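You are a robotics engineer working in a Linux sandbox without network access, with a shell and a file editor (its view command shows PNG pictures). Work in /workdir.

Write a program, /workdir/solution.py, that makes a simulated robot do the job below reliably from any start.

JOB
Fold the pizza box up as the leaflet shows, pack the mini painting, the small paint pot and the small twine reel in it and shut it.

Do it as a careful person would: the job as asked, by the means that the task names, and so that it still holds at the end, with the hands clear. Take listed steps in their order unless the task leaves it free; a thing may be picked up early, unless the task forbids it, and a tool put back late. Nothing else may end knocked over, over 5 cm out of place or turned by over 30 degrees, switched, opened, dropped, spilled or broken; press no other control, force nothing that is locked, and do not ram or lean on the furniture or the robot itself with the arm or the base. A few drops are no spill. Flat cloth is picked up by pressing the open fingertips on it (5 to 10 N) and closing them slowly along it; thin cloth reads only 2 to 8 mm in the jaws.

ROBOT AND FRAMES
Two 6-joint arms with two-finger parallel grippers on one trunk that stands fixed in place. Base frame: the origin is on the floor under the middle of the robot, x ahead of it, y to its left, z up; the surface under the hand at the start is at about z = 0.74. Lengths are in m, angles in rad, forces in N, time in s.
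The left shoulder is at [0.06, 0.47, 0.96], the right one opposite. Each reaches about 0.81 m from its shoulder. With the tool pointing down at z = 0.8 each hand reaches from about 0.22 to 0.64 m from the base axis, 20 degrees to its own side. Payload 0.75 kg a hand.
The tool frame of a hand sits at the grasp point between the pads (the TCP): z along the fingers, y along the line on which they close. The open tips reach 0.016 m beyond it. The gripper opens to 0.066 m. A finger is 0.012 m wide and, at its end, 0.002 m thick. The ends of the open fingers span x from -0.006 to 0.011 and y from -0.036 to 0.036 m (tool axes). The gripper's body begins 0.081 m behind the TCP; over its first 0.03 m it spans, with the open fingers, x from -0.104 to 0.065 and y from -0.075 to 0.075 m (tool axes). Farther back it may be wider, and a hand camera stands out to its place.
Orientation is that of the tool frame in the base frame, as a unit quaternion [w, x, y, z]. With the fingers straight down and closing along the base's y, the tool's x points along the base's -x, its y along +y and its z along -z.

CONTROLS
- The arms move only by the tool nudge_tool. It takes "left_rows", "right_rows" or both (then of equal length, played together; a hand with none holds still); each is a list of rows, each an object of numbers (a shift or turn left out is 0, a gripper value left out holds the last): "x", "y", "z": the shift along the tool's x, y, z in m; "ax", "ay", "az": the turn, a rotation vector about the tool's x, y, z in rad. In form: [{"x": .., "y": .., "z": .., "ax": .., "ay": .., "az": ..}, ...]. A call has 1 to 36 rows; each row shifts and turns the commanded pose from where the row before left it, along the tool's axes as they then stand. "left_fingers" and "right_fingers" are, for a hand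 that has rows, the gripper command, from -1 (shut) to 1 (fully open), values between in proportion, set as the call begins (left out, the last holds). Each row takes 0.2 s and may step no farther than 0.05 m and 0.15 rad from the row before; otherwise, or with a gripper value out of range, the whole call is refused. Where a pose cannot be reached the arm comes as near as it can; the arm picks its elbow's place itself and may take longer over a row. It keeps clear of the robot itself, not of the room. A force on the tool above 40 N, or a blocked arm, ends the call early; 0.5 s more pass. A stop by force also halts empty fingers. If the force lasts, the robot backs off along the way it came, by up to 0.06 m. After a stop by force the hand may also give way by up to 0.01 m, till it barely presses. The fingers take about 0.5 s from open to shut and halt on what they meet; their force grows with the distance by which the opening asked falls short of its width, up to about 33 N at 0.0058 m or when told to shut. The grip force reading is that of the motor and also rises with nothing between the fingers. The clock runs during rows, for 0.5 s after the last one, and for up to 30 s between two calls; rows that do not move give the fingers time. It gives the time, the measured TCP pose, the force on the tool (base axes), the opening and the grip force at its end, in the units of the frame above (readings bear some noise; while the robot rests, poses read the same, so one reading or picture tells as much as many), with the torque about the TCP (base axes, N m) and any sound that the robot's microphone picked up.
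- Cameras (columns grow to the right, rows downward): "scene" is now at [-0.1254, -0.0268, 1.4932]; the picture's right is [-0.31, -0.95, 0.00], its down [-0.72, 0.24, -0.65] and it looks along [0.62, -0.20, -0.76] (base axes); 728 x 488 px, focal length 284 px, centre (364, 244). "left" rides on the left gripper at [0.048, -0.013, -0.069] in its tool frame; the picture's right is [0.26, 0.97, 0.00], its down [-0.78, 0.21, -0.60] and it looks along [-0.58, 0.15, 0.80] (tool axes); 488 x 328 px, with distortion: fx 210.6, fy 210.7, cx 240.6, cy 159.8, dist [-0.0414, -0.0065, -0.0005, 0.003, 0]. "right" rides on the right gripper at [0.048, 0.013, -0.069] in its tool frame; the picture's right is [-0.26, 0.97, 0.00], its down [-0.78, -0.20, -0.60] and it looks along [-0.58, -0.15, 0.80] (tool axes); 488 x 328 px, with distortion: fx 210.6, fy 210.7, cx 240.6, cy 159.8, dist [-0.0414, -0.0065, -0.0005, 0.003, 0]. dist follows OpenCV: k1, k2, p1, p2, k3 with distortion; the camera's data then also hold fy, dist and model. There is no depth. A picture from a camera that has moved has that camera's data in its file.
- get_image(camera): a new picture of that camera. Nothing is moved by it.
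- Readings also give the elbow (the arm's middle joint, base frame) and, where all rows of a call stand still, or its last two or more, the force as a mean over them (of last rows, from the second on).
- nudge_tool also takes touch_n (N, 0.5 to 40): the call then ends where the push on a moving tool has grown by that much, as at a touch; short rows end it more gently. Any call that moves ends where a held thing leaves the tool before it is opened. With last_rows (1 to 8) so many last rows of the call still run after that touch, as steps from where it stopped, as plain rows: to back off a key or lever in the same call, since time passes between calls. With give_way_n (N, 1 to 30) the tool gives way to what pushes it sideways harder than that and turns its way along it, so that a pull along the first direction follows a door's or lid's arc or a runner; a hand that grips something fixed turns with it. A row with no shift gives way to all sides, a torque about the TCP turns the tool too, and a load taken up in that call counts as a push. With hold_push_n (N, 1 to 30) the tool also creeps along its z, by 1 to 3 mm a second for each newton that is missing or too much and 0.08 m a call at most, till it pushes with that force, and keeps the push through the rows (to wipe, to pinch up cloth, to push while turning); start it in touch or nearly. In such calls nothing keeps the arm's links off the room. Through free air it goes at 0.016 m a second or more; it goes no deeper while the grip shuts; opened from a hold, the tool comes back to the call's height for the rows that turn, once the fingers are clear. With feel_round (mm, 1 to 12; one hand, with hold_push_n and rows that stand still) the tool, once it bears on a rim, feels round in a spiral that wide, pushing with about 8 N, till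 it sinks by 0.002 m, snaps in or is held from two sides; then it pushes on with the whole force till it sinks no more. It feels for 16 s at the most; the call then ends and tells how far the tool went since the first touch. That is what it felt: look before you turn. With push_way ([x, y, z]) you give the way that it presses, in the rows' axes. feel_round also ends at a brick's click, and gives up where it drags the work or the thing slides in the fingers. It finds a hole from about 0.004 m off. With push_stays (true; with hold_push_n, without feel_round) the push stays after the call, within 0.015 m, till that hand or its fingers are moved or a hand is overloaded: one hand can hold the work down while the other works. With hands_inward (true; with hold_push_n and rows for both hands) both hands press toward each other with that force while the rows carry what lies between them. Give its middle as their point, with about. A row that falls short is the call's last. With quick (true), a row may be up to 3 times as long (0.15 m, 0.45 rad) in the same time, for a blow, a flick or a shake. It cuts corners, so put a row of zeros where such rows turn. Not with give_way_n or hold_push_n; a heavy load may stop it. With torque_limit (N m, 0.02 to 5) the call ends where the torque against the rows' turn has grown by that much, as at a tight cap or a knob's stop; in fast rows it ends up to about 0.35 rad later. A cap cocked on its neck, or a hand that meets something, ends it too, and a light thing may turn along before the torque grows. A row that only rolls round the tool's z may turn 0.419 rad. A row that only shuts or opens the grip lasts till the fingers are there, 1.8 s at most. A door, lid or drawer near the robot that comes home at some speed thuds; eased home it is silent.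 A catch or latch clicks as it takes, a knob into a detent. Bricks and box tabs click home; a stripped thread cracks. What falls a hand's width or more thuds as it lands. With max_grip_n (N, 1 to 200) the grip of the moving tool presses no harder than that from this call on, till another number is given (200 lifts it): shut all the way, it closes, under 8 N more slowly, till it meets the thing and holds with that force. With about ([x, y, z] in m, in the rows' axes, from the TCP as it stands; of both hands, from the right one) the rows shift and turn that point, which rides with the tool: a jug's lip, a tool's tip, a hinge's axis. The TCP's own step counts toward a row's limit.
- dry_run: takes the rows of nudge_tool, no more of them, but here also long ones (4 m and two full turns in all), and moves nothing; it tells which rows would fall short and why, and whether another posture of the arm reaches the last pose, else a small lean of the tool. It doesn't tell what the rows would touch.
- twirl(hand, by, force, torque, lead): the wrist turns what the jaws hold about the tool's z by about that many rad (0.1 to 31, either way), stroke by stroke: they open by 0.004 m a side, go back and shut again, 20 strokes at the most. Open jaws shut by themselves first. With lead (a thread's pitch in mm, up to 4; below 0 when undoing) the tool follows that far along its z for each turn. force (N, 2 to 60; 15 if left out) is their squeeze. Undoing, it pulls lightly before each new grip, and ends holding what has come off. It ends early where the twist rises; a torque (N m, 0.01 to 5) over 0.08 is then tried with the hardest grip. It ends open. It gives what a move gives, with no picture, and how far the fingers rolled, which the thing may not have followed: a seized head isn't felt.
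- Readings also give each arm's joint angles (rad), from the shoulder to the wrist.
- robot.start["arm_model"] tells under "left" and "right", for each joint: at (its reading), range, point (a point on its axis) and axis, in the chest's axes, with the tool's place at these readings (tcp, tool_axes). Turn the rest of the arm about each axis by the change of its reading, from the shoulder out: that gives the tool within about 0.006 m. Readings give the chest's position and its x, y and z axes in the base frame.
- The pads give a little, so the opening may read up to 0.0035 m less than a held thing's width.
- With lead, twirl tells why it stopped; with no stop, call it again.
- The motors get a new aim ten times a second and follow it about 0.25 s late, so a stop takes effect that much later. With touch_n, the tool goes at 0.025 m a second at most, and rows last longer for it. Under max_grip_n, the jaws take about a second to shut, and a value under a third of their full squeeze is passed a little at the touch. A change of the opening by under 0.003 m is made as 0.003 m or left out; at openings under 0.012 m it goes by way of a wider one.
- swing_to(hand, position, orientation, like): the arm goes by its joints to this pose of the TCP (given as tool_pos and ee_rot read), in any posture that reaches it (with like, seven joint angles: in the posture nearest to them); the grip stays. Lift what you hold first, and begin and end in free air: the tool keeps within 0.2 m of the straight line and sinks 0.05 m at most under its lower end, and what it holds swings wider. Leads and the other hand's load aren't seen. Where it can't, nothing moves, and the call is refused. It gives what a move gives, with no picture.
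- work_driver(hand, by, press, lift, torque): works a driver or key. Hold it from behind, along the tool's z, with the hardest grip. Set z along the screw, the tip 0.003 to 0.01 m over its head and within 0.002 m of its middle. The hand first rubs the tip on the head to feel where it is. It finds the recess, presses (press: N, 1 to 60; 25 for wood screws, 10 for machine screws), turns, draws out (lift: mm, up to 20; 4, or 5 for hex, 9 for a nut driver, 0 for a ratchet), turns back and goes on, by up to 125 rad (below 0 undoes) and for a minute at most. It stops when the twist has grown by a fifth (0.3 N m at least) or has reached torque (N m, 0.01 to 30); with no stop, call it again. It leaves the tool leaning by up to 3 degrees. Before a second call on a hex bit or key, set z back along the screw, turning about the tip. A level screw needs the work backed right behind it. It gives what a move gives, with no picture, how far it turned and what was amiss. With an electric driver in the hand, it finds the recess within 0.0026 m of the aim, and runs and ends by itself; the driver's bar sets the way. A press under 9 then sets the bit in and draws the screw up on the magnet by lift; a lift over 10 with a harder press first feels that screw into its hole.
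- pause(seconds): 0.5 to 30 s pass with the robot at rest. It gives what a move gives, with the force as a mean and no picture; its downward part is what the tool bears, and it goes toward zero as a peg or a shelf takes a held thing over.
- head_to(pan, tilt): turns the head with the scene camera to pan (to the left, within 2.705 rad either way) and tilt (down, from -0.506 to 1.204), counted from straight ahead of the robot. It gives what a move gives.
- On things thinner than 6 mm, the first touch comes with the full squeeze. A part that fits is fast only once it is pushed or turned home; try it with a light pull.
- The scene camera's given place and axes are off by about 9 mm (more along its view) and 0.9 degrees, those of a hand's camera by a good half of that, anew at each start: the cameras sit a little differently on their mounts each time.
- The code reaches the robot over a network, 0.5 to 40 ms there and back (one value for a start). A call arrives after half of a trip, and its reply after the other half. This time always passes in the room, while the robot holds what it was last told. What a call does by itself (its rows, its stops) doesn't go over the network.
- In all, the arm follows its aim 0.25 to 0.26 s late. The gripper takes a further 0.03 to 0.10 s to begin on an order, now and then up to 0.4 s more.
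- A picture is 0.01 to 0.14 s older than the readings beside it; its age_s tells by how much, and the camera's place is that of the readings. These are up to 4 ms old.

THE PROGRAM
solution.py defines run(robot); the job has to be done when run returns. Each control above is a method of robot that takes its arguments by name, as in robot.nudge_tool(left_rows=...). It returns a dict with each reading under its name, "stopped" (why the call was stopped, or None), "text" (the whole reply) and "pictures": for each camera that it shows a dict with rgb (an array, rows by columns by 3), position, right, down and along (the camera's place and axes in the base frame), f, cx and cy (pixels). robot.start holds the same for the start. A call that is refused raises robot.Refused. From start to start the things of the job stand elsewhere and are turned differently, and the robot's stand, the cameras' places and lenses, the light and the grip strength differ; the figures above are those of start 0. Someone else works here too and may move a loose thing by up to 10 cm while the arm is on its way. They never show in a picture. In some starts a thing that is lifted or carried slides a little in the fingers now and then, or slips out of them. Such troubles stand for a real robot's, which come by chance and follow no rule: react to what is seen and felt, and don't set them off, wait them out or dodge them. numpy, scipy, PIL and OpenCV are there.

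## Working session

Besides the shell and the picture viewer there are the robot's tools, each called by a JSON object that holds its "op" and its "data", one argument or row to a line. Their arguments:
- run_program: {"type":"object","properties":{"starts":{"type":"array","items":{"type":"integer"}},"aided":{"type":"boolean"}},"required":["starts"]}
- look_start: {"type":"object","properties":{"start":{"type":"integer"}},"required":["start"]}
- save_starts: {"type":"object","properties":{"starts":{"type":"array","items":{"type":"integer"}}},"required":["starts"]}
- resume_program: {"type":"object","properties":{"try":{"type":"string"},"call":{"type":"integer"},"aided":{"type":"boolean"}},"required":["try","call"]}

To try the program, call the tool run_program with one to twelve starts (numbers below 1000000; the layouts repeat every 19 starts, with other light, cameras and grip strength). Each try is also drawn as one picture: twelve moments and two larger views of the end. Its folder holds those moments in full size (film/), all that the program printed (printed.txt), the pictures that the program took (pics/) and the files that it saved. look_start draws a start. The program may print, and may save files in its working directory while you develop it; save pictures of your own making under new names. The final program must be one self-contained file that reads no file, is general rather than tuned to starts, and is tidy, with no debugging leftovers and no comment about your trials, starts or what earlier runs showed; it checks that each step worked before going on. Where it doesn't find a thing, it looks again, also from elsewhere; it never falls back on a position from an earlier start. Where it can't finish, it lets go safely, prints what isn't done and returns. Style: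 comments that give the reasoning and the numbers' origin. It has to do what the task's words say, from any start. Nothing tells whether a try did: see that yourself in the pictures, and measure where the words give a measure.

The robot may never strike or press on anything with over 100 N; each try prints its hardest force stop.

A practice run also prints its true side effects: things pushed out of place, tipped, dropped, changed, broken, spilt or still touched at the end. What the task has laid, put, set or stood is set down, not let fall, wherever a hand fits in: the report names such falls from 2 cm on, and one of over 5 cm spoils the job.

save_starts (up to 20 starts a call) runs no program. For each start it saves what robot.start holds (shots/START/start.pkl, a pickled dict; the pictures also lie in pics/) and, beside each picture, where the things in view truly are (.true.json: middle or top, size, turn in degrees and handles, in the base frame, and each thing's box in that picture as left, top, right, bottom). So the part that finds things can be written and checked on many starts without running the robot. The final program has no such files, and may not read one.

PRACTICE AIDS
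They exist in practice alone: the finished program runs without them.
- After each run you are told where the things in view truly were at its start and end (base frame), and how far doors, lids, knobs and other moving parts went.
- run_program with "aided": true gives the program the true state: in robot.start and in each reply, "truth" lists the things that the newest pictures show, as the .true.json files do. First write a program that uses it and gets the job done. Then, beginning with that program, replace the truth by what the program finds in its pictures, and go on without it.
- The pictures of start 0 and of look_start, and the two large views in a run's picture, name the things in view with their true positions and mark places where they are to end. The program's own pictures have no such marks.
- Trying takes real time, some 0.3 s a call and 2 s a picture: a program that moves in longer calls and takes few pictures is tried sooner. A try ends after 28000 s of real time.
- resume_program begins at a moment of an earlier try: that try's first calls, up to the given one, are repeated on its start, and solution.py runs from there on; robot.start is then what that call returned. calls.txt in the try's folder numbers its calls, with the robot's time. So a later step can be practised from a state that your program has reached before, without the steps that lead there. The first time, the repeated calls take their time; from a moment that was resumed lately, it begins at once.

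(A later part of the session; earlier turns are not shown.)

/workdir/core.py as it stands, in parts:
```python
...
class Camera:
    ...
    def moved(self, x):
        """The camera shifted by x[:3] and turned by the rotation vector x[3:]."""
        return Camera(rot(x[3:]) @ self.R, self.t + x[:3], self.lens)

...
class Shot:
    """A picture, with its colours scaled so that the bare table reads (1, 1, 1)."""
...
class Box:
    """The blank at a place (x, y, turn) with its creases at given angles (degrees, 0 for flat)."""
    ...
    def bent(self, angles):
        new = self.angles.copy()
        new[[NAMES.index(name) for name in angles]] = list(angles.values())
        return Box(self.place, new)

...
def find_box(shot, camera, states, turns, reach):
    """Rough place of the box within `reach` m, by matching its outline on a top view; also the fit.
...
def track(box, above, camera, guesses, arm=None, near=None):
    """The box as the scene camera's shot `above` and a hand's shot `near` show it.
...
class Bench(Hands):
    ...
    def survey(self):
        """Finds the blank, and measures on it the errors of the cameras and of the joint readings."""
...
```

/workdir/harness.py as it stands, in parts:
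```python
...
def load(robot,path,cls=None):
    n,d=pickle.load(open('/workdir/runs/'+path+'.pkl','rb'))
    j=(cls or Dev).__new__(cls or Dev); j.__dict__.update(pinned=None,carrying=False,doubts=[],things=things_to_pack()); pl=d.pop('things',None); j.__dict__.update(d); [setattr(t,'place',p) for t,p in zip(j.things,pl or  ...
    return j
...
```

View /workdir/tmp/z.png

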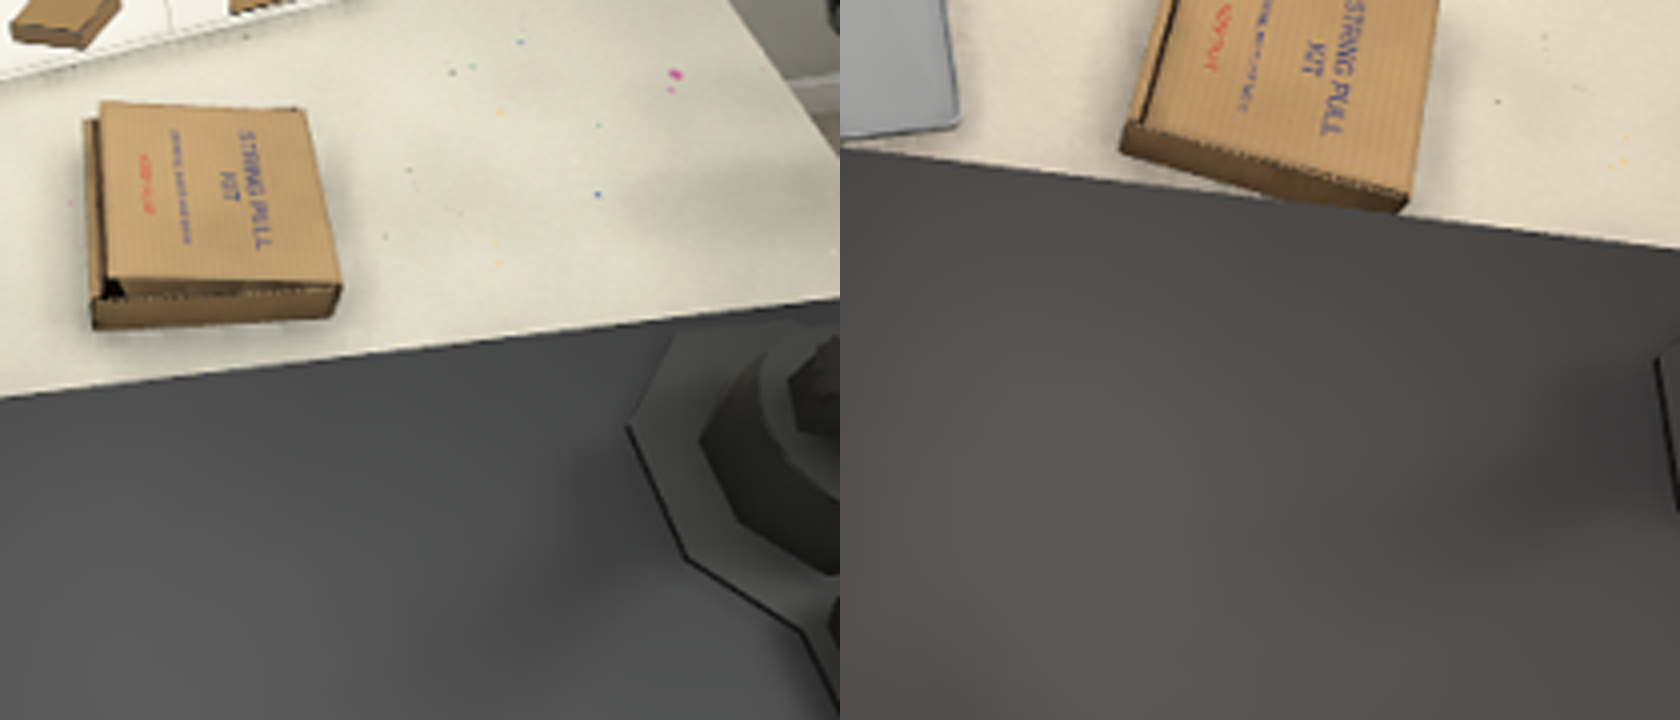

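```bash
cd /workdir; cat harness.py; ls stub*; ls -t stub* | head -3; cat stub_click.py 2>/dev/null | head -60; grep -n "    def look(" -A62 core.py; grep -n "^def track" -A75 core.py
```

```text
"""dev helpers: call counting, checkpoints, truth printing"""
import signal, time, pickle, os, sys, numpy as np, cv2, traceback
import core
from core import *
np.set_printoptions(precision=1,suppress=True,linewidth=200)
def _late(*a): raise SystemExit('WATCHDOG')
signal.signal(signal.SIGALRM,_late); T0=time.time(); LIMIT=[5000]
def pet():
    if time.time()-T0>LIMIT[0]: _late()
    signal.alarm(240)
class Spy:
    def __init__(s,robot,n=0):
        pet(); s.r=robot; s.n=n; s.start=robot.start; s.Refused=robot.Refused
        s.truth={t['name']:t for t in robot.start.get('truth',[])}; s.fresh={}; s.pics=[]; s.raw={}; s.last=robot.start; s.npic=0
    def __getattr__(s,k):
        def f(**kw):
            s.n+=1; pet()
            r=getattr(s.r,k)(**kw)
            if k!='get_image': s.last=r
            else:
                s.npic+=1
                s.fresh={t['name']:t for t in r.get('truth',[])}; s.truth.update(s.fresh); s.raw[kw['camera']]=r['pictures'][kw['camera']]
            if r['stopped']: print('   [%d] STOPPED'%s.n,r['stopped'][:150],'@',caller())
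            for l in r['text'].split('\n'):
                if any(w in l.lower() for w in ('sound','click','thud','hear','short','slip')): print('   [%d]'%s.n,l[:150],'@',caller())
            return r
        return f
def caller():
    fs=[f for f in traceback.extract_stack() if f.filename.endswith('core.py') and f.name not in ('play','move','follow','push','grip')]
    return ' '.join('%s:%d'%(f.name,f.lineno) for f in fs[-3:])
def save(job,name):
    r=job.robot; job.robot=None
    pickle.dump((r.n,{k:[t.place for t in v] if k=='things' else v for k,v in job.__dict__.items() if k!='look'}),open(f'ck_{name}.pkl','wb')); job.robot=r
    print('CHECKPOINT',name,'call',r.n,'t=%.0f real %.0f cpu %.0f'%(r.last['time'],time.time()-T0,time.process_time()))
def load(robot,path,cls=None):
    n,d=pickle.load(open('/workdir/runs/'+path+'.pkl','rb'))
    j=(cls or Dev).__new__(cls or Dev); j.__dict__.update(pinned=None,carrying=False,doubts=[],things=things_to_pack()); pl=d.pop('things',None); j.__dict__.update(d); [setattr(t,'place',p) for t,p in zip(j.things,pl or [])]; j.robot=Spy(robot,n)
    return j
TN={'left side':'far side','right side':'near side','left front ear':'far front ear','right front ear':'near front ear','left back ear':'far back ear','right back ear':'near back ear','front wall':'front','wall top':'top','inner wall':'inner','back wall':'back','lid':'lid','left lid wing':'far wing','right lid wing':'near wing','lid flap':'flap'}
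SH={'far side':'fS','near side':'nS','far front ear':'fFE','near front ear':'nFE','far back ear':'fBE','near back ear':'nBE','front':'F','top':'T','inner':'I','back':'B','lid':'L','far wing':'fW','near wing':'nW','flap':'P'}
def true_angles(job):
    T=job.robot.truth
    return {v:T['pizza box '+k]['now'] for k,v in TN.items() if 'pizza box '+k in T}
def true_place(job):
    b=job.robot.truth.get('pizza box')
    return np.array([*b['centre'][:2],wrap(np.radians(b['yaw']+180))]) if b else None
def keep_pic(job,cam,tag):
    p=job.robot.raw[cam]; im=p['rgb'][...,::-1].copy()
    if cam=='scene':
        c=Camera.of(p).project(np.array([job.box.place[0],job.box.place[1]-0.05,0.79])); k=p['f']*0.4
        M=np.array([[k/244,0,c[0]-k],[0,k/244,c[1]-k*328/488]])
        im=cv2.warpAffine(im,M,(488,328),flags=cv2.INTER_CUBIC|cv2.WARP_INVERSE_MAP)
    else: im=im[::-1,::-1].copy()
    cv2.putText(im,'%d %s'%(job.robot.n,tag),(4,16),0,0.55,(0,0,255),2)
    job.robot.pics.append(im); P=job.robot.pics[-16:]; w=4 if len(P)>6 else 3
    P=P+[im*0]*(-len(P)%w)
    cv2.imwrite('sheet.png',np.vstack([np.hstack(P[i:i+w]) for i in range(0,len(P),w)]))
def snap(job,cam='scene',tag=''):
    job.robot.get_image(camera=cam); keep_pic(job,cam,tag)
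    print('[%d]'%job.robot.n,tag,' '.join('%s=%.0f'%(SH[k],v) for k,v in true_angles(job).items() if abs(v)>1),true_place(job)*[1000,1000,57.3] if true_place(job) is not None else '')
_track=core.track
JOB=[None]
def logged_track(box,above,camera,guesses,arm=None,near=None):
    j=JOB[0]; t=time.process_time(); out=_track(box,above,camera,guesses,arm,near); b,play,share=out
    if j is None: return out
    ta,tp=true_angles(j),true_place(j)
    worked={n for g in guesses for n in g}
    s=' '.join('%s=%.0f'%(SH[k],b[k])+('(%+.0f)'%(b[k]-ta[k]) if k in ta and abs(b[k]-ta[k])>2.5 else '')+('!!' if k in ta and abs(b[k]-ta[k])>8 else '') for k in SH if k in worked or abs(b[k]-box[k])>4 or abs(b[k]-ta.get(k,b[k]))>4)
    e=''
    if tp is not None:
        d=(b.place-tp)*[1000,1000,57.3]
        if getattr(j,'gauge',None) is None: j.gauge=d
        e='err %s'%(d-j.gauge)
    print('[%d] look %s %s | at %s %s play %.0f share %.2f %.1fs'%(j.robot.n,arm.name[0] if arm else '-',s,np.round(b.place*[1000,1000,57.3]),e,np.abs(play).max()*1e3,share,time.process_time()-t))
    import copy
    pickle.dump(dict(box=(box.place,box.angles),above=j.robot.raw['scene'],err=j.scene_error,guesses=guesses,arm=arm,near=(j.robot.raw[arm.name],near.joints,near.width) if arm else None,truth=(tp,ta),gauge=getattr(j,'gauge',None),out=(b.place,b.angles,play,share)),open('look_%04d.pkl'%j.robot.n,'wb'))
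    if guesses or share<0.6: keep_pic(j,arm.name if arm else 'scene',' '.join(SH[k] for k in worked))
    return out
core.track=logged_track
Base=getattr(core,'Job',Folder)
TRACE=[None]
class Dev(Base):
    def play(self,arm,*a,**k):
        try: return super().play(arm,*a,**k)
        finally:
            c=caller()
            if TRACE[0] and TRACE[0](arm,c): trace(self,arm,c.split()[-1])
    def swing(self,arm,p,R):
        if arm.lost: print('   resync',arm.name[0],np.round((arm.pose()[0]-arm.forward(arm.goal)[0])*1e3))
        return super().swing(arm,p,R)
    def look(self,*a,**k):
        JOB[0]=self; return super().look(*a,**k)
    def shift(self,arm,handle,place):
        print('[%d] shift'%self.robot.n,arm.name[0],'press' if handle.force.any() else 'clamp',handle.at,'from',np.round(self.box.place*[1000,1000,57.3]),'to',np.round(place*[1000,1000,57.3]))
        return super().shift(arm,handle,place)
    def prepare(self,works,drift=np.zeros(3)):
        t=time.process_time(); k=super().prepare(works,drift); here=self.box.place[None]
        print('[%d] prepared %s: %d rooms'%(self.robot.n,sys._getframe(1).f_code.co_name,k),np.array([self.room_for(w,here)[0] for w in works])*1e3,'box %.1f'%(self.room_for_box(here,drift)[0]*1e3),'%.1fs'%(time.process_time()-t))
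        return k
def rep(j,a,tag=''):
    L=j.robot.last; t=[j.where(a,finger(s,a.width)) for s in (1,-1)]
    print(f'[{j.robot.n}]',tag,'tips',t[0],t[1],'w %.1f'%(a.width*1e3),'F',j.box.R.T@np.array(L[a.name+'_contact_force']),'grip',L[a.name+'_grip_force'])
STEPS=[('cal',lambda j:j.survey()),
 ('fs',lambda j:j.fold_up('far side',83)),('ns',lambda j:j.fold_up('near side',83)),
 ('e1',lambda j:j.fold_ear('near','back')),('e2',lambda j:j.fold_ear('far','back')),('e3',lambda j:j.fold_ear('far','front')),('e4',lambda j:j.fold_ear('near','front')),
 ('rf',lambda j:j.raise_front()),('roll',lambda j:j.roll_front()),
 ('fw',lambda j:j.fold_up('far wing',85)),('nw',lambda j:j.fold_up('near wing',85)),('flap',lambda j:j.fold_up('flap',44,125)),
 ('back',lambda j:j.raise_back()),('pack',lambda j:j.pack()),('lid',lambda j:j.shut_lid())]
def quiet():
    global OUT
    OUT=sys.stdout; sys.stdout=open('log.txt','w',buffering=1)
def go(robot,ck=None,last=None,steps=None):
    quiet()
    steps=steps or STEPS; names=[n for n,_ in steps]
    if robot.start['time']>1 and not ck: ck=find_ck(robot); print('from',ck)
    if ck: j=load(robot,ck); first=names.index(ck.split('ck_')[1])+1
    else: j=Dev(Spy(robot)); first=0
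    JOB[0]=j
    try:
        for n,f in steps[first:names.index(last)+1 if last else None]:
            f(j); save(j,n)
    except (Stuck,Stopped,robot.Refused) as e:
        print('FAILED in',n,repr(e),traceback.format_exc()[-500:] if not isinstance(e,Stuck) else '')
    if j.box is not None: snap(j,'scene','end')
    print(''.join(open('log.txt').readlines()[-2:]),file=OUT)
    return j
def full(robot,last=None):
    """as core.run, with checkpoints"""
    quiet(); names=[n for n,_ in STEPS]
    if robot.start['time']>1: ck=find_ck(robot); print('from',ck); j=load(robot,ck); first=names.index(ck.split('ck_')[1])+1
    else: j=Dev(Spy(robot)); first=0
    JOB[0]=j
    def wrap_(n,f):
        def g(): f(); save(j,n)
        return n,g
    st=[wrap_(n,f) for n,(_,f) in zip(names,j.steps())][first:names.index(last)+1 if last else None]
    undone=j.work(st); print('UNDONE',undone)
    if j.box is not None: snap(j,'scene','end')
    print(''.join(open('log.txt').readlines()[-2:]),file=OUT)
def angle_now(j,name,arm=None):
    for c in ([arm.name] if arm else [])+['scene']:
        j.robot.get_image(camera=c)
        k=[a for a,b in TN.items() if b==name][0]
        if 'pizza box '+k in j.robot.fresh: return j.robot.fresh['pizza box '+k]['now']
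    return np.nan
def verbose_pinch(name):
    st=Pinch.step
    def step(p,tilt,width,opening,grip,down,*a,**k):
        try: st(p,tilt,width,opening,grip,down,*a,**k)
        finally:
            j=p.bench; L=j.robot.last; t=[j.where(p.arm,finger(s*p.side,p.arm.width)) for s in (1,-1)]
            an=angle_now(j,name or p.name,p.arm); b=j.robot.fresh.get('pizza box')
            print('  [%d] t%.1f op %s g%d in %s out %s w %.1f F %s sq %.0f | %.0f'%(j.robot.n,tilt,opening and round(opening),grip,t[0],t[1],p.width,np.round(j.box.R.T@np.array(L['right_contact_force'])),p.arm.squeeze,an),b['centre'][:2] if b else '')
    Pinch.step=step

def trace(j,a,tag):
    L=j.robot.last; t=[j.where(a,finger(s,a.width)) for s in (1,-1)]; n=j.robot.n
    gp,gR=a.forward(a.goal); miss=(a.pose()[0]-gp)@j.box.R/MM
    old=true_angles(j)
    for c in CAMS:
        c=a.name if c=='hand' else c
        j.robot.get_image(camera=c); keep_pic(j,c,tag)
    tp=true_place(j); d=np.r_[(tp[:2]-j.box.place[:2])@j.box.R[:2,:2]*1e3,np.degrees(tp[2]-j.box.place[2])]+(j.gauge*0 if getattr(j,'gauge',None) is not None else 0)
    print(f'  [{n}]',tag,a.name[0],np.round(t[0]),np.round(t[1]),'miss',np.round(miss),'w%.0f'%(a.width*1e3),'F',np.round(j.box.R.T@np.array(L[a.name+'_contact_force'])),'g%.0f'%L[a.name+'_grip_force'],'|',' '.join('%s=%.1f'%(SH[k],v) for k,v in true_angles(j).items() if abs(v-old.get(k,0))>0.7),'box',np.round(d),'z%.0f'%((j.robot.truth['pizza box']['centre'][2]-0.741)*1e3))
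CAMS=['scene']
def find_ck(robot):
    import glob,re
    for f in sorted(glob.glob('/workdir/runs/*/log.txt'),reverse=True):
        for m in re.finditer(r'CHECKPOINT (\w+) call (\d+) t=(\d+)',open(f).read()):
            if abs(int(m[3])-robot.start['time'])<2.5:
                p=f.split('/')[-2]+'/ck_'+m[1]
                a=pickle.load(open('/workdir/runs/'+p+'.pkl','rb'))[1]['arms']['right']
                if np.abs(a.forward(a.joints)[0]-robot.start['right_tool_pos']).max()<0.003: return p
    raise SystemExit('no checkpoint')

def limited(n,f):
    def g(j):
        k=[0]; look=j.look
        def l(arm=None,guesses=()):
            look(arm,guesses); k[0]+=bool(guesses)
            if k[0]>=n: raise Stuck('enough')
        j.look=l
        try: f(j)
        finally: del j.look
    return g
def on(arm,*names,cam='scene'):
    CAMS[:]=[cam]
    TRACE[0]=lambda a,c: arm in(a.name,'both') and any(n in c for n in names) and not any(n in c for n in('prepare','approach','travel','leave','withdraw','hold_down'))
S=dict(STEPS)

_find=Thing.find
def logged_find(t,shot,camera,near,reach,others=()):
    ok=_find(t,shot,camera,near,reach,others); j=JOB[0]
    if j is None: return ok
    T=j.robot.fresh.get(t.name); e=''
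    if ok and T: e='err %s'%(np.round((t.place[:2]-T['centre'][:2])*1e3))+(' turn %.0f'%np.degrees(wrap(2*(t.place[2]-np.radians(T['yaw']+90)))/2) if not t.radius else '')+(' tilt %s'%T['tilt'] if T.get('tilt') else '')
    if not ok or t.fallen or shot.name!='scene' or (T and np.abs(t.place[:2]-T['centre'][:2]).max()>0.006): print('[%d] find'%j.robot.n,t.name.split()[-1],shot.name,np.round(t.place*[1e3,1e3,57.3]) if ok else 'NONE %s'%(T and T['centre']),e)
    if shot.name!='scene' or not ok:
        keep_pic(j,shot.name,t.name.split()[-1]); pickle.dump((j.robot.raw[shot.name],camera,near,reach,t.name,T),open('find_%04d.pkl'%j.robot.n,'wb'))
    return ok
Thing.find=logged_find
_plan=Job.plan_holds
def logged_plan(j,t):
    R,pose=_plan(j,t); f=lambda R:'turn %.0f lean %.0f'%(np.degrees(np.arctan2(-R[0,1],R[1,1])),np.degrees(np.arccos(-R[2,2])))
    print('[%d] plan'%j.robot.n,t.name,np.round(local(t.place,j.box.place)*1e3),'room %.0f'%(j.room_to_hold(t,t.place,t.place[2]+t.ways).max()*1e3),'take',f(R),'put',f(pose.R)); return R,pose
Job.plan_holds=logged_plan
_let=Job.let_go
def logged_let(j,t):
    print('[%d] let go'%j.robot.n,t.name,'fallen',t.fallen,'tumbled',t.tumbled,'w %.1f'%(j.left.width*1e3),'at',j.where(j.left,GRIP),'F',j.robot.last['left_contact_force']); _let(j,t)
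Job.let_go=logged_let

def adopt(robot,run,n,angles):
    """takes up a plain run (see rebuild.py) at its call n; angles are rough"""
    quiet(); j=load(robot,run+'/survey'); j.robot.n=n; JOB[0]=j; j.time=robot.start['time']
    for a in j.arms.values():
        a.read(robot.start); a.aim=a.joints+a.lag(a.joints,0); a.goal=a.joints+a.offsets; a.lost=True; a.heading=np.zeros(6)
    for c in('left','right','scene'): j.robot.get_image(camera=c)
    j.box=Box(true_place(j)).bent({**angles,**true_angles(j)})
    print('adopted',true_angles(j)); j.look(None,[{}]); snap(j,'scene','adopted')
    return j
def attempt(j,f):
    try: f(j)
    except (Stuck,Stopped,j.robot.Refused) as e: print('FAILED',repr(e),traceback.format_exc()[-500:] if not isinstance(e,Stuck) else '')
    snap(j,'scene','end'); print(''.join(open('log.txt').readlines()[-2:]),file=OUT)
EARS={s+e:88 for s in('far','near') for e in(' front ear',' back ear')}
AT_RF={'far side':84,'near side':82,**EARS,'front':37}
AT_PACK={'far side':89,'near side':89,**EARS,'front':90,'top':81,'inner':98,'far wing':90,'near wing':90,'flap':52,'back':35,'lid':10}
stub_click.py
stub_click10.py
stub_click2.py
stub_click3.py
stub_click4.py
stub_click5.py
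stub_click6.py
stub_click7.py
stub_click8.py
stub_click9.py
stub_head.py
stub_head2.py
stub_head3.py
stub_click10.py
stub_click9.py
stub_click8.py
import sys; sys.path.insert(0,'/workdir')
from harness import *
def click_home(self):
    arm = self.left
    on('left','click_home',cam='hand')
    def tr(tag): trace(self,arm,tag)
    for z0,grip in ((42, 28),(36,22),(45,33)):
        astride = Pose((0, 93.5, z0), leaning(-5, 0, V), width=0.016)
        self.grip(arm, astride.width)
        self.follow(arm, [astride, astride], step=0.006); tr('up')
        self.grip(arm, 0.0, max_grip_n=grip)
        self.grip(arm, 0.0); tr('grip')
        for z in range(z0-4,14,-5):
            self.push(arm, [astride.at_height(z).but(force=-UP * 26)] * 2, most=36); tr('z%d'%z)
        self.push(arm, [astride.at_height(14).but(force=-UP * 8)] * 2, most=36); tr('ease')
        if self.heard.count("click") >= 2: return
    raise Stuck('enough')
Dev.click_home=click_home
def run(robot):
    j=adopt(robot,'153_start1168',460,AT_RF)
    attempt(j,limited(1,S['roll']))
1157:    def look(self, arm=None, guesses=()):
1158-        """Measures the box anew, and with an arm's camera that arm's errors in its present posture."""
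1159-        self.doubts = list(guesses) or self.doubts
1160-        for _ in range(3):
1161-            above, camera = self.from_above()
1162-            box, play, share = track(self.box, above, camera, self.doubts, arm, arm and self.shot(arm.name))
1163-            if share > 0.6:
1164-                self.box, self.doubts = box, []
1165-                if arm:
1166-                    arm.correct(arm.usual_offsets + play)
1167-                self.looked = (arm, arm.goal) if arm else None
1168-                return
1169-            for each in self.arms.values():     # look again with nothing in the way
1170-                self.park(each)
1171-            arm = None
1172-        raise Stuck("the box is not as it should look")
1173-
1174-    # ---- moving the hands
1175-
1176-    def play(self, arm, postures, width=None, **options):
1177-        """Card that springs out of the jaws ends a call, and the other hand's push: both are taken up again."""
1178-        self.looked = None
1179-        for _ in range(4):
1180-            try:
1181-                return super().play(arm, postures, width, **options)
1182-            except Slipped as slip:
1183-                if self.carrying:
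1184-                    raise
1185-                postures = slip.args[0]
1186-                if self.pinned and self.pinned[0] is not arm:
1187-                    super().play(*self.pinned)
1188-        raise Stopped("the card keeps springing out of the jaws")
1189-
1190-    def other(self, arm):
1191-        return self.left if arm is self.right else self.right
1192-
1193-    def clearance(self, arm, postures):
1194-        """The least room that the hand has in each of the postures."""
1195-        hull = arm.hull(np.array(postures), OPEN)
1196-        room = np.minimum(self.room.room_at(hull), hull[..., 2] - TABLE)
1197-        other, card = self.other(arm), self.box.cloud()
1198-        for points, radius, below in ((other.hull(other.goal, OPEN), 0.035, False),
1199-                                      (card[card[:, 2] > TABLE + 0.01], 0.02, True)):
1200-            apart = hull[:, :, None] - points
1201-            if below:       # the hand is not to pass under any card either
1202-                gap = np.maximum(np.linalg.norm(apart[..., :2], axis=-1) - radius, apart[..., 2])
1203-            else:
1204-                gap = np.linalg.norm(apart, axis=-1) - radius
1205-            room = np.minimum(room, gap.min(-1, initial=1.0))
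1206-        return room.min(-1)
1207-
1208-    def travel(self, arm, q, width=None):
1209-        """By the joints to a posture in free air, on a way lifted as far as is needed."""
1210-        if arm.lost:
1211-            with contextlib.suppress(self.robot.Refused):       # close to something: then at the next stop
1212-                self.swing(arm, *arm.forward(arm.joints + arm.lag(arm.joints, 0)))
1213-        needed = min(0.015, *self.clearance(arm, [arm.goal, q])) - 0.002
1214-        ways = []
1215-        for lift in (0.0, 0.03, 0.06, 0.1, 0.15):
1216-            stops = [arm.goal, q]
1217-            for end in stops[:2] if lift else ():
1218-                p, R = arm.forward(end)
1219-                raised = arm.inverse(p + lift * (UP + 0.3 * unit(PARK[arm.name] - p)), R)
850:def track(box, above, camera, guesses, arm=None, near=None):
851-    """The box as the scene camera's shot `above` and a hand's shot `near` show it.
852-
853-    guesses lists the states {crease: angle} that the creases just worked on may be in. Returns
854-    the box, the arm's errors in this posture and the share of the edges that were found."""
855-    worked = {name for guess in guesses for name in guess}
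856-    moving = carried_by(worked)
857-    # Folded creases give by some degrees when their neighbours are worked on; flat and locked ones don't.
858-    giving = moving | (box.angles != 0) & ~(np.isin(NAMES, list(LOCKED)) & (box["top"] + box["inner"] > 175))
859-    # Edges that are found say nothing of card that is left unexplained: 8 px of that count as one edge point.
860-    votes = card_votes(above.rgb) / 8
861-
862-    def matches(box, play, reach, panels):
863-        # A pixel of the scene camera covers about three of a hand's.
864-        return [Matches(shot, seen, box, reach * k, panels) for k, (shot, seen) in zip((1, 2), views(play))]
865-
866-    def views(play):
867-        return [(above, camera)] + ([(near, arm.camera(near.joints + arm.usual_offsets + play))] if arm else [])
868-
869-    def judged(found, box, play, within):
870-        good, bad = sum(each.tally(seen, box, within) for each, (_, seen) in zip(found, views(play)))
871-        return Fit(good - bad + covered(votes, camera, box), box, play, good / (good + bad + 1))
872-
873-    def refine(box, play, reaches, panels):
874-        loose = np.flatnonzero(panels & giving)
875-        spread = np.r_[0.05, 0.05, 0.2, [0.2 if NAMES[k] in worked else 0.05 for k in loose], JOINT_PLAY]
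876-        before = np.r_[box.place, np.radians(box.angles[loose]), np.zeros(6)]
877-        x = np.r_[before[:-6], play]
878-
879-        def state(x):
880-            angles = box.angles.copy()
881-            angles[loose] = np.degrees(x[3:-6])
882-            return Box(x[:3], angles), x[-6:]
883-
884-        def residuals(x):
885-            now, play = state(x)
886-            r = [weight * each.misfit(seen, now)
887-                 for weight, each, (_, seen) in zip((1, 2 * SHARED), found, views(play))]
888-            return np.concatenate(r), (x - before) / spread
889-
890-        for reach in reaches:
891-            found = matches(*state(x), reach, panels)
892-            x = robust_fit(residuals, x, max(0.4, reach / 4), 3)
893-        return judged(found, *state(x), 1.0)
894-
895-    def settled(place):
896-        return refine(Box(place, box.angles), np.zeros(6), (4, 2), ~moving)
897-
898-    def fit_at(place):
899-        _, placed, play, _ = settled(place)
900-        # Seen from one side, two angles of a panel can give nearly the same outline: try up to three.
901-        ranked = sorted((placed.bent(guess) for guess in guesses),
902-                        key=lambda bent: -judged(matches(bent, play, 1.5, moving), bent, play, 3.0).score)
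903-        starts = []
904-        for bent in ranked or [placed]:
905-            if len(starts) < 3 and all(np.abs(bent.angles - other.angles).max() > 15 for other in starts):
906-                starts.append(bent)
907-        return best(refine(start, play, (3, 2, 1.5), ALL_PANELS) for start in starts)
908-
909-    def best(fits):
910-        return max(fits, key=lambda fit: fit.score)
911-
912-    turns = np.arange(-24, 25, 2)
913-    states = [box] + [box.bent(guess) for guess in guesses[::max(1, len(guesses) // 5)]]
914-    fit = fit_at(find_box(above, camera, states, turns, 0.12)[0].place)
915-    if fit.share < 0.8:     # something else that is brown, like the table's edge, may have misled it
916-        again, _ = find_box(above, camera, [Box(box.place, fit.box.angles)], turns, 0.12)
917-        fit = best([fit, fit_at(box.place), refine(again, np.zeros(6), (4, 2, 1.5), ALL_PANELS)])
918-    if fit.share < 0.8:     # a fit finds edges within 4 px, or 12 mm: start it that far off on all sides
919-        around = fit.box.place + np.array(list(itertools.product((-1, 0, 1), repeat=3))) * (0.012, 0.012, 0.04)
920-        fit = best([fit, fit_at(best(map(settled, around)).box.place)])
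921-    return fit[1:]
922-
923-
924-# ---------------------------------------------------------------- the things round the box
925-
```

```bash
cd /workdir && grep -n "    def push(" -A45 core.py; grep -n "    def insist(" -A32 core.py; grep -n "    def withdraw(" -A22 core.py;  grep -n "    def prepare(" -A48 core.py; sed -n 2255,2326p core.py; ls runs/170_start1334
```

```text
1239:    def push(self, arm, poses, width=None, most=32, **options):
1240-        """A row for each of the Poses, with its force. Returns the postures."""
1241-        postures, q = [], arm.goal
1242-        for pose in poses:
1243-            p, R = pose.tool(self.box.place)
1244-            postures.append(arm.pressing(p + R @ pose.point, R, pose.point, self.box.R @ pose.force, q, most))
1245-            q = postures[-1][0]
1246-        self.play(arm, postures, width, **options)
1247-        return postures
1248-
1249-    def insist(self, arm, poses):
1250-        """Pushes through the Poses, and leans on harder by what the soft joints then fall short of the last."""
1251-        q, strain = self.push(arm, poses + poses[-1:])[-1]
1252-        for _ in range(3):
1253-            short = (poses[-1].at - self.where(arm, poses[-1].point)) @ unit(poses[-1].force)
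1254-            if short < 1.5 or arm.force > 27:
1255-                break
1256-            strain = strain + 0.8 * (q - arm.joints - arm.offsets)
1257-            self.play(arm, [(q, strain)] * 2)
1258-        return q, strain
1259-
1260-    def where(self, arm, point=TIP):
1261-        """Where a point of the tool truly is, in the box's frame (mm)."""
1262-        p, R = arm.pose()
1263-        return (p + R @ point - self.box.origin) @ self.box.R / MM
1264-
1265-    def hold_down(self, arm, pose, force):
1266-        """Pins the card to the table with the shut fingertips."""
1267-        self.follow(arm, [pose.at_height(9)], 0.0, max_grip_n=200)
1268-        self.push(arm, [pose.but(force=-UP * f) for f in (2, 5, 9)])
1269-        pose = self.landed(arm, pose, pose.at[2] + 1.5)
1270-        self.pinned = arm, self.push(arm, [pose.but(force=-UP * f) for f in (0.7 * force, force)], most=29)
1271-
1272-    def clamp(self, arm, pose, force):
1273-        """Takes a side wall, which may lean outward, between the pads and stands it upright."""
1274-        name = "far side" if pose.at[0] > 0 else "near side"
1275-        astride = pose.but(pose.at + np.sign(pose.at[0]) * U * 35 * cosd(self.box[name]))
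1276-        self.follow(arm, [astride.hover(), astride], pose.width)
1277-        self.follow(arm, [pose, pose], 0.0, max_grip_n=force)
1278-
1279-    def landed(self, arm, pose, highest):
1280-        """The pose moved to where its point has come down, which from now on counts as where it was sent.
1281-
1282-        Against a fingertip that sticks the arm is stiff, some 8 N a mm: pushes have to start from there."""
1283-        at = self.where(arm, pose.point)
1284-        pose = pose.but(np.r_[at[:2], min(at[2], highest)])
1249:    def insist(self, arm, poses):
1250-        """Pushes through the Poses, and leans on harder by what the soft joints then fall short of the last."""
1251-        q, strain = self.push(arm, poses + poses[-1:])[-1]
1252-        for _ in range(3):
1253-            short = (poses[-1].at - self.where(arm, poses[-1].point)) @ unit(poses[-1].force)
1254-            if short < 1.5 or arm.force > 27:
1255-                break
1256-            strain = strain + 0.8 * (q - arm.joints - arm.offsets)
1257-            self.play(arm, [(q, strain)] * 2)
1258-        return q, strain
1259-
1260-    def where(self, arm, point=TIP):
1261-        """Where a point of the tool truly is, in the box's frame (mm)."""
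1262-        p, R = arm.pose()
1263-        return (p + R @ point - self.box.origin) @ self.box.R / MM
1264-
1265-    def hold_down(self, arm, pose, force):
1266-        """Pins the card to the table with the shut fingertips."""
1267-        self.follow(arm, [pose.at_height(9)], 0.0, max_grip_n=200)
1268-        self.push(arm, [pose.but(force=-UP * f) for f in (2, 5, 9)])
1269-        pose = self.landed(arm, pose, pose.at[2] + 1.5)
1270-        self.pinned = arm, self.push(arm, [pose.but(force=-UP * f) for f in (0.7 * force, force)], most=29)
1271-
1272-    def clamp(self, arm, pose, force):
1273-        """Takes a side wall, which may lean outward, between the pads and stands it upright."""
1274-        name = "far side" if pose.at[0] > 0 else "near side"
1275-        astride = pose.but(pose.at + np.sign(pose.at[0]) * U * 35 * cosd(self.box[name]))
1276-        self.follow(arm, [astride.hover(), astride], pose.width)
1277-        self.follow(arm, [pose, pose], 0.0, max_grip_n=force)
1278-
1279-    def landed(self, arm, pose, highest):
1280-        """The pose moved to where its point has come down, which from now on counts as where it was sent.
1281-
1288:    def withdraw(self, arm, width=None, height=HOVER + 15):
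1289-        """Lifts the hand out, whatever it may brush against."""
1290-        if self.pinned and self.pinned[0] is arm:
1291-            self.pinned = None
1292-        arm.lost = True     # rows are relative, so their errors add up; a few mm would take most of a push away
1293-        for _ in range(3):
1294-            p, R = arm.forward(arm.goal)
1295-            rise = max(0.01, TABLE + height * MM - p[2])
1296-            with contextlib.suppress(Stopped):
1297-                return self.move(arm, [(p + UP * 0.003, R), (p + UP * rise, R)], width, max_grip_n=200)
1298-            width = OPEN        # it may have caught hold of something
1299-
1300-    # ---- placing the box
1301-
1302-    def room_for(self, work, places):
1303-        """The least room (m) that the work [(arm, Poses)] has with the box at each of the places."""
1304-        least = np.full(len(places), 1.0)
1305-        for arm, poses in work:
1306-            q = None
1307-            for pose in poses:
1308-                before, q = q, arm.inverse(*pose.tool(places))
1309-                if before is not None:      # the tool cannot roll through its stop
1310-                    q[:, 5] = before[:, 5] + wrap(q[:, 5] - before[:, 5])
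1396:    def prepare(self, works, drift=np.zeros(3)):
1397-        """Makes room for one of the works and brings its hands over their first poses. Returns its number."""
1398-        for attempt in range(7):
1399-            if attempt < 4 and self.make_room(works, drift):
1400-                continue
1401-            room = self.rooms(works, drift)
1402-            if room.max() < -0.012:
1403-                raise Stuck("there is no room to work in")
1404-            chosen = int(np.argmax(np.minimum(room, AMPLE)))
1405-            first = {}
1406-            for arm, poses in works[chosen]:
1407-                first.setdefault(arm, poses[0])
1408-            for arm in self.arms.values():
1409-                if arm not in first:
1410-                    self.park(arm)
1411-            for arm, pose in first.items():
1412-                self.approach(arm, pose, pose.width)
1413-            if self.rooms(works, drift)[chosen] > min(room[chosen], ROOMY) - 0.004:     # else it has been moved
1414-                return chosen
1415-        raise Stuck("the box does not stay where it is put")
1416-
1417-
1418-# ---------------------------------------------------------------- folding
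1419-
1420-# The creases spring back: bent to an angle they come to rest at about 0.55 of it, less 5 degrees.
1421-# So each has to be bent nearly double to stay upright.
1422-
1423-FLAT = 4        # degrees below which a panel's edge is as good as on the table
1424-
1425-
1426-class Pinch:
1427-    """Folds a panel up with one hand: one fingertip pins the card inside the crease, the other takes the edge.
1428-
1429-    The hand tilts about the inner fingertip. Lengths are in mm, angles in degrees."""
1430-
1431-    # Where to take each panel: a point of its crease, the way to its edge, and its width.
1432-    PANELS = {"far side": ((91.6, 0, 3), U, 48), "near side": ((-91.6, 0, 3), -U, 48),
1433-              "far wing": ((87, -250, 3), U, 40), "near wing": ((-87, -250, 3), -U, 40),
1434-              "flap": ((0, -327.4, 3), -V, 40.2)}
1435-
1436-    def __init__(self, bench, name, side):
1437-        self.bench, self.arm, self.side = bench, bench.right, side
1438-        self.crease, self.out, self.length = self.PANELS[name]
1439-        self.anchor = self.inside(18)
1440-        self.tilt, self.eased = 0.0, 0.0
1441-
1442-    def inside(self, by):
1443-        return self.crease - self.out * (by + 2)        # the fingertip is 2 mm thick
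1444-
            thing = left_over[0]
            (R, pose), hemmed = self.plan_holds(thing), self.hemmed_in(thing, missed)
            try:
                with contextlib.suppress(Stopped):
                    if hemmed:
                        self.draw_free(thing)
                    else:
                        self.take(thing, R)
                missed = thing.fallen and not (hemmed or self.carrying)
                for _ in range(3):      # a stop on the way does no harm as long as it is still in the jaws
                    if self.carrying and thing.fallen and self.holds(thing):
                        with contextlib.suppress(Stopped):
                            if thing.tumbled:
                                self.lay_flat(thing, np.arccos(-R[2, 2]))
                            else:
                                self.set_down(thing, pose)
            finally:
                self.let_go(thing)
        raise Stuck("the %s is not in the box" % left_over[0].name)

    def steps(self):
        """The leaflet's steps, with the packing before its last."""
        return [("finding the blank", self.survey),
                # A side wall that leans out lifts its ears, and these then stand in the way of the roll.
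                ("the far side wall", lambda: self.fold_up("far side", 83)),
                ("the near side wall", lambda: self.fold_up("near side", 83)),
                ("the near back ear", lambda: self.fold_ear("near", "back")),
                ("the far back ear", lambda: self.fold_ear("far", "back")),
                ("the far front ear", lambda: self.fold_ear("far", "front")),
                ("the near front ear", lambda: self.fold_ear("near", "front")),
                ("the front wall", self.raise_front),
                ("the inner wall", self.roll_front),
                # The wings have to stand upright to go in. The flap has to stay well short of that, to hold the lid.
                ("the far wing", lambda: self.fold_up("far wing", 85)),
                ("the near wing", lambda: self.fold_up("near wing", 85)),
                ("the flap", lambda: self.fold_up("flap", 44, 125)),
                ("the back wall", self.raise_back),
                ("the packing", self.pack),
                ("shutting the lid", self.shut_lid)]

    def stand_clear(self):
        self.pinned = None
        for arm in self.arms.values():
            with contextlib.suppress(Stuck, Stopped, self.robot.Refused):
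                if arm.pose()[0][2] < TABLE + HOVER * MM:
                    self.withdraw(arm, max(arm.width, 0.04))
                if self.room:
                    self.park(arm)

    def work(self, steps):
        """Does the steps in their order, each with three tries. Returns the names of those not done."""
        for k, (name, step) in enumerate(steps):
            for attempt in range(3):
                try:
                    if attempt and self.scene_error is not None:
                        self.look()
                    step()
                    print("Done after %.0f s: %s" % (self.time, name))
                    break
                except (Stuck, Stopped, self.robot.Refused) as trouble:
                    print("Trouble with %s: %s" % (name, trouble))
                    self.stand_clear()
            else:
                return [name for name, _ in steps[k:]]
        self.stand_clear()
        return []


def run(robot):
    job = Job(robot)
    undone = job.work(job.steps())
    print("Not done: " + ", ".join(undone) if undone else "The box is folded, packed and shut.")
calls.txt
film
film.png
pics
printed.txt
solution.py
```

```bash
cd /workdir && cat rebuild.py; tail -32 runs/170_start1333/calls.txt | awk '{printf "%s %s %s | ", $1,$2,$4}'; echo; grep -n "    def survey" -A50 core.py; grep -n "    def from_above" -A12 core.py; grep -n "    def approach" -A28 core.py; nproc
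```

```text
"""rebuild.py run: redo the survey of a plain run offline -> runs/run/survey.pkl"""
import sys,glob,json,pickle,cv2,numpy as np
from core import *
def pic(f):
    p=json.load(open(f[:-4]+'.json')); p['rgb']=cv2.imread(f)[...,::-1].copy(); return p
class R: pass
class Off(Job):
    def play(s,arm,postures,width=None,**k):
        q=postures[-1]; arm.goal=q[0] if isinstance(q,tuple) else q
    def swing(s,arm,p,R): arm.goal=arm.inverse(p,R)
    def shot(s,name):
        f=s.F.pop(0); assert name in f,(name,f); p=pic(f); arm=s.arms.get(name)
        if not arm: return Shot(name,p)
        c=Camera.of(p); R=c.R@arm.given_camera.R.T
        return Shot(name,p,arm.inverse(c.t-R@arm.given_camera.t,R),OPEN)
for run in sys.argv[1:]:
    r=R(); r.start=pickle.load(open('shots/%d/start.pkl'%(int(run.split('start')[1])%19),'rb'))
    j=Off(r)
    for n,a in j.arms.items(): a.given_camera.lens=Camera.of(pic(f'runs/{run}/pics/000_{n}.png')).lens
    j.F=[f for f in sorted(glob.glob(f'runs/{run}/pics/*.png'),key=lambda f:int(f.split('/')[-1].split('_')[0])) if int(f.split('/')[-1].split('_')[0])]
    j.survey(); del j.F; j.robot=None
    print(run,j.box.place,[np.round(a.offsets,3) for a in j.arms.values()],[np.round(a.given_camera.t,4) for a in j.arms.values()])
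    pickle.dump((0,{k:[t.place for t in v] if k=='things' else v for k,v in j.__dict__.items()}),open(f'runs/{run}/survey.pkl','wb'))
893 1277.9 nudge_tool | 894 1280.2 nudge_tool | 895 1282.8 nudge_tool | 896 1286.7 nudge_tool | 897 1288.2 nudge_tool | 898 1290.0 nudge_tool | 899 1297.0 nudge_tool | 900 1297.0 get_image | 901 1298.4 nudge_tool | 902 1301.6 nudge_tool | 903 1302.5 nudge_tool | 904 1303.5 nudge_tool | 905 1304.4 nudge_tool | 906 1305.3 nudge_tool | 907 1306.7 nudge_tool | 908 1307.6 nudge_tool | 909 1308.8 nudge_tool | 910 1309.9 nudge_tool | 911 1311.0 nudge_tool | 912 1312.2 nudge_tool | 913 1313.1 nudge_tool | 914 1315.1 nudge_tool | 915 1316.3 nudge_tool | 916 1318.6 nudge_tool | 917 1319.8 nudge_tool | 918 1321.1 nudge_tool | 919 1322.4 nudge_tool | 920 1323.2 swing_to | 921 1328.4 nudge_tool | 922 1329.1 swing_to | 923 1333.1 nudge_tool | 924 1333.1 get_image | 
1093:    def survey_postures(self, arm, count):
1094-        """Postures, as unlike as can be, from which the arm's camera sees much of the blank."""
1095-        outline = self.box.points(EDGES[0][::4], EDGES[2][::4])
1096-        found = []
1097-        for turn, lean, way, x, y, z in itertools.product(
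1098-                np.radians(range(-120, 121, 60)), (0.15, 0.55), np.radians(range(0, 360, 60)),
1099-                (0.31, 0.38), self.box.place[1] + np.array([-0.12, 0.04, 0.2]), (0.84, 0.9)):
1100-            p = np.array([x, y, z])
1101-            R = rot(lean * np.array([np.cos(way), np.sin(way), 0])) @ rot_z(turn) @ DOWN
1102-            q = arm.inverse(p, R)
1103-            # As long as the arm's errors are unknown, it needs 4 cm of room.
1104-            if arm.ease(q) < 0.1 or abs(q[3]) > 1.0 or self.room.room_at(arm.hull(q, OPEN)).min() < 0.04:
1105-                continue
1106-            camera = arm.given_camera.carried(p, R)
1107-            at = camera.project(outline)
1108-            lowest = np.where(np.abs(at[:, 0] - 240) < 80, 310, 130)    # the fingers fill the lower corners
1109-            seen = (at > 10).all(1) & (at[:, 0] < 478) & (at[:, 1] < lowest)
1110-            found.append((np.sum(seen / np.linalg.norm(outline - camera.t, axis=1)), q))
1111-        found.sort(key=lambda entry: -entry[0])
1112-        good = [q for _, q in found[:max(count * 4, len(found) // 4)]]
1113-        chosen = good[:1]
1114-        while len(chosen) < min(count, len(good)):
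1115-            chosen.append(max(good, key=lambda q: min(np.linalg.norm((q - c) * [2, 1, 1, 2, 2, 0.5])
1116-                                                      for c in chosen)))
1117-        return sorted(chosen, key=lambda q: q[5])
1118-
1119:    def survey(self):
1120-        """Finds the blank, and measures on it the errors of the cameras and of the joint readings."""
1121-        for arm in self.arms.values():
1122-            self.swing(arm, PARK[arm.name], DOWN)
1123-        for _ in range(3):
1124-            above = self.find_things()
1125-            camera, _ = fit_camera_to_box(above, above.given, self.box, (6, 3, 2))
1126-            views = self.views_of_blank(self.right) + self.views_of_blank(self.left)
1127-            again = self.shot("scene")
1128-            good, bad = Matches(again, camera, self.box, 2).tally(camera, self.box)
1129-            if bad > 0.5 * good:
1130-                continue        # someone has moved the blank meanwhile
1131-            if min(sum(shot.name == name for shot, _ in views) for name in HANDS) < 3:
1132-                continue
1133-            self.scene_error, self.box, misfit = calibrate(self.arms, above, camera, self.box, views)
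1134-            room = Room(*self.from_above(), self.box)
1135-            if misfit < 0.6 and room.tray is not None and room.leaflet is not None:
1136-                self.room = room
1137-                for arm in self.arms.values():
1138-                    arm.correct(arm.usual_offsets)
1139-                return
1140-        raise Stuck("the cameras could not be measured on the blank")
1141-
1142-    def views_of_blank(self, arm):
1143-        shots, views = [], []
1144-        for q in self.survey_postures(arm, 7):
1145-            self.travel(arm, q, OPEN)
1146-            shots.append(self.shot(arm.name))
1147-        self.park(arm)
1148-        arm.mount = fit_mount(arm, shots)
1149-        for shot in shots:
1150-            fits = [fit_camera_to_box(shot, arm.camera(shot.joints).moved(np.r_[0, 0, 0, 0, 0, turn]), self.box,
1151-                                      (30, 16, 8, 4, 2)) for turn in (0, -0.07, 0.07)]
1152-            camera, agreeing = max(fits, key=lambda fit: fit[1])
1153-            if agreeing > 60:
1154-                views.append((shot, camera))
1155-        return views
1156-
1157-    def look(self, arm=None, guesses=()):
1158-        """Measures the box anew, and with an arm's camera that arm's errors in its present posture."""
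1159-        self.doubts = list(guesses) or self.doubts
1160-        for _ in range(3):
1161-            above, camera = self.from_above()
1162-            box, play, share = track(self.box, above, camera, self.doubts, arm, arm and self.shot(arm.name))
1163-            if share > 0.6:
1164-                self.box, self.doubts = box, []
1165-                if arm:
1166-                    arm.correct(arm.usual_offsets + play)
1167-                self.looked = (arm, arm.goal) if arm else None
1168-                return
1169-            for each in self.arms.values():     # look again with nothing in the way
1077:    def from_above(self):
1078-        shot = self.shot("scene")
1079-        return shot, shot.given.moved(self.scene_error)
1080-
1081-    def find_things(self):
1082-        """Finds the flat blank and what stands round it; turns the head until all of it is seen."""
1083-        for aside in (None, 0.0, -0.35, 0.35):
1084-            if aside is not None:
1085-                self.note(self.robot.head_to(pan=aside, tilt=0.9))
1086-            above = self.shot("scene")
1087-            self.box, fit = find_box(above, above.given, [Box([0.4, -0.1, 0])], np.arange(-60, 61, 2), 0.35)
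1088-            self.room = Room(above, above.given, self.box)
1089-            if fit > 0.45 and self.room.tray is not None and self.room.leaflet is not None:
1373:    def approach(self, arm, pose, width):
1374-        """Brings the hand over a pose and looks from there, unless it has just done that."""
1375-        q = arm.reach(*pose.hover().tool(self.box.place))
1376-        if not (self.looked and self.looked[0] is arm and np.abs(q - self.looked[1]).max() < 0.2):
1377-            self.travel(arm, q, width)
1378-            self.look(arm)
1379-        self.travel(arm, arm.reach(*pose.hover().tool(self.box.place)), width)
1380-
1381-    def rooms(self, works, drift):
1382-        here = self.box.place[None]
1383-        return np.minimum([self.room_for(work, here)[0] for work in works], self.room_for_box(here, drift)[0] + ROOMY)
1384-
1385-    def make_room(self, works, drift=np.zeros(3)):
1386-        """Moves the box if none of the works [(arm, Poses)] has room enough. Tells whether it did.
1387-
1388-        drift is how the work may push the box along."""
1389-        room = self.rooms(works, drift).max()
1390-        move = room < ROOMY and self.better_place(works, drift, room + 0.004)
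1391-        if not move or (np.abs(move[2] - self.box.place) < (0.007, 0.007, 0.04)).all():     # it is set down no better
1392-            return False
1393-        self.shift(*move)
1394-        return True
1395-
1396-    def prepare(self, works, drift=np.zeros(3)):
1397-        """Makes room for one of the works and brings its hands over their first poses. Returns its number."""
1398-        for attempt in range(7):
1399-            if attempt < 4 and self.make_room(works, drift):
1400-                continue
1401-            room = self.rooms(works, drift)
2
```

```bash
cd /workdir && cat > lidest.py <<'E'
import sys,glob,json,pickle,cv2,numpy as np,os,subprocess
from core import *
def pic(f):
    p=json.load(open(f[:-4]+'.json')); p['rgb']=cv2.imread(f)[...,::-1].copy(); return p
EARS={s+e:88 for s in('far','near') for e in(' front ear',' back ear')}
A={'far side':89,'near side':89,**EARS,'front':90,'top':81,'inner':98,'far wing':90,'near wing':90,'flap':52,'back':90,'lid':70}
for run in sys.argv[1:]:
    if not os.path.exists(f'runs/{run}/survey.pkl'): subprocess.run(['python3','rebuild.py',run],stdout=subprocess.DEVNULL)
    d=pickle.load(open(f'runs/{run}/survey.pkl','rb'))[1]
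    f=sorted(glob.glob(f'runs/{run}/pics/*_scene.png'),key=lambda s:int(s.split('/')[-1].split('_')[0]))[-1]
    sh=Shot('scene',pic(f)); cam=sh.given.moved(d['scene_error'])
    b=Box([0.33,-0.11,-0.06]).bent(A)
    b=find_box(sh,cam,[b.bent({'lid':90,'flap':88})],np.arange(-24,25,2),0.15)[0].bent(A)
    G=[{"back": back, "lid": lid, "flap": flap} for back in range(0, 93, 6) for lid in range(0, min(back + 13, 97), 6) for flap in ([88] if back + lid > 165 else (10,35,60))]
    o,_,share=track(b,sh,cam,G)
    print(run,np.round(o.place*[1e3,1e3,57.3]),'back %.1f lid %.1f sum %.1f flap %.0f share %.2f'%(o['back'],o['lid'],o['back']+o['lid'],o['flap'],share),flush=True)
E
export OMP_NUM_THREADS=1 OPENBLAS_NUM_THREADS=1; time (python3 lidest.py 170_start1334 170_start1330 170_start1331 170_start1332 170_start1333 170_start1335 & python3 lidest.py 170_start1336 170_start1337 170_start1338 170_start1339 170_start1340 170_start1168; wait)
```

```text
170_start1334 [ 356. -130.   -4.] back 85.1 lid 86.4 sum 171.5 flap 81 share 0.91
170_start1336 [353. -42.  -6.] back 85.0 lid 93.3 sum 178.3 flap 88 share 0.89
170_start1337 [ 319. -164.  -10.] back 85.7 lid 96.0 sum 181.7 flap 88 share 0.88
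170_start1330 [ 304. -187.   -7.] back 83.4 lid 97.2 sum 180.6 flap 88 share 0.92
170_start1338 [336. -49.  -9.] back 86.1 lid 92.5 sum 178.6 flap 89 share 0.89
170_start1331 [332. -56.  -9.] back 85.6 lid 92.8 sum 178.4 flap 88 share 0.91
170_start1339 [336. -44.  -8.] back 85.6 lid 91.7 sum 177.3 flap 83 share 0.85
170_start1332 [353. -89.   2.] back 83.2 lid 102.1 sum 185.3 flap 88 share 0.93
170_start1340 [346. -77.  -7.] back 86.2 lid 92.2 sum 178.4 flap 88 share 0.90
170_start1333 [ 343. -142.   -4.] back 85.0 lid 97.1 sum 182.1 flap 90 share 0.89
170_start1168 [332. -81.  -4.] back 85.7 lid 92.3 sum 178.0 flap 87 share 0.89
170_start1335 [305. -76.  11.] back 84.9 lid 89.1 sum 174.0 flap 68 share 0.61
real	0m44.442s
user	1m20.822s
sys	0m1.639s
```

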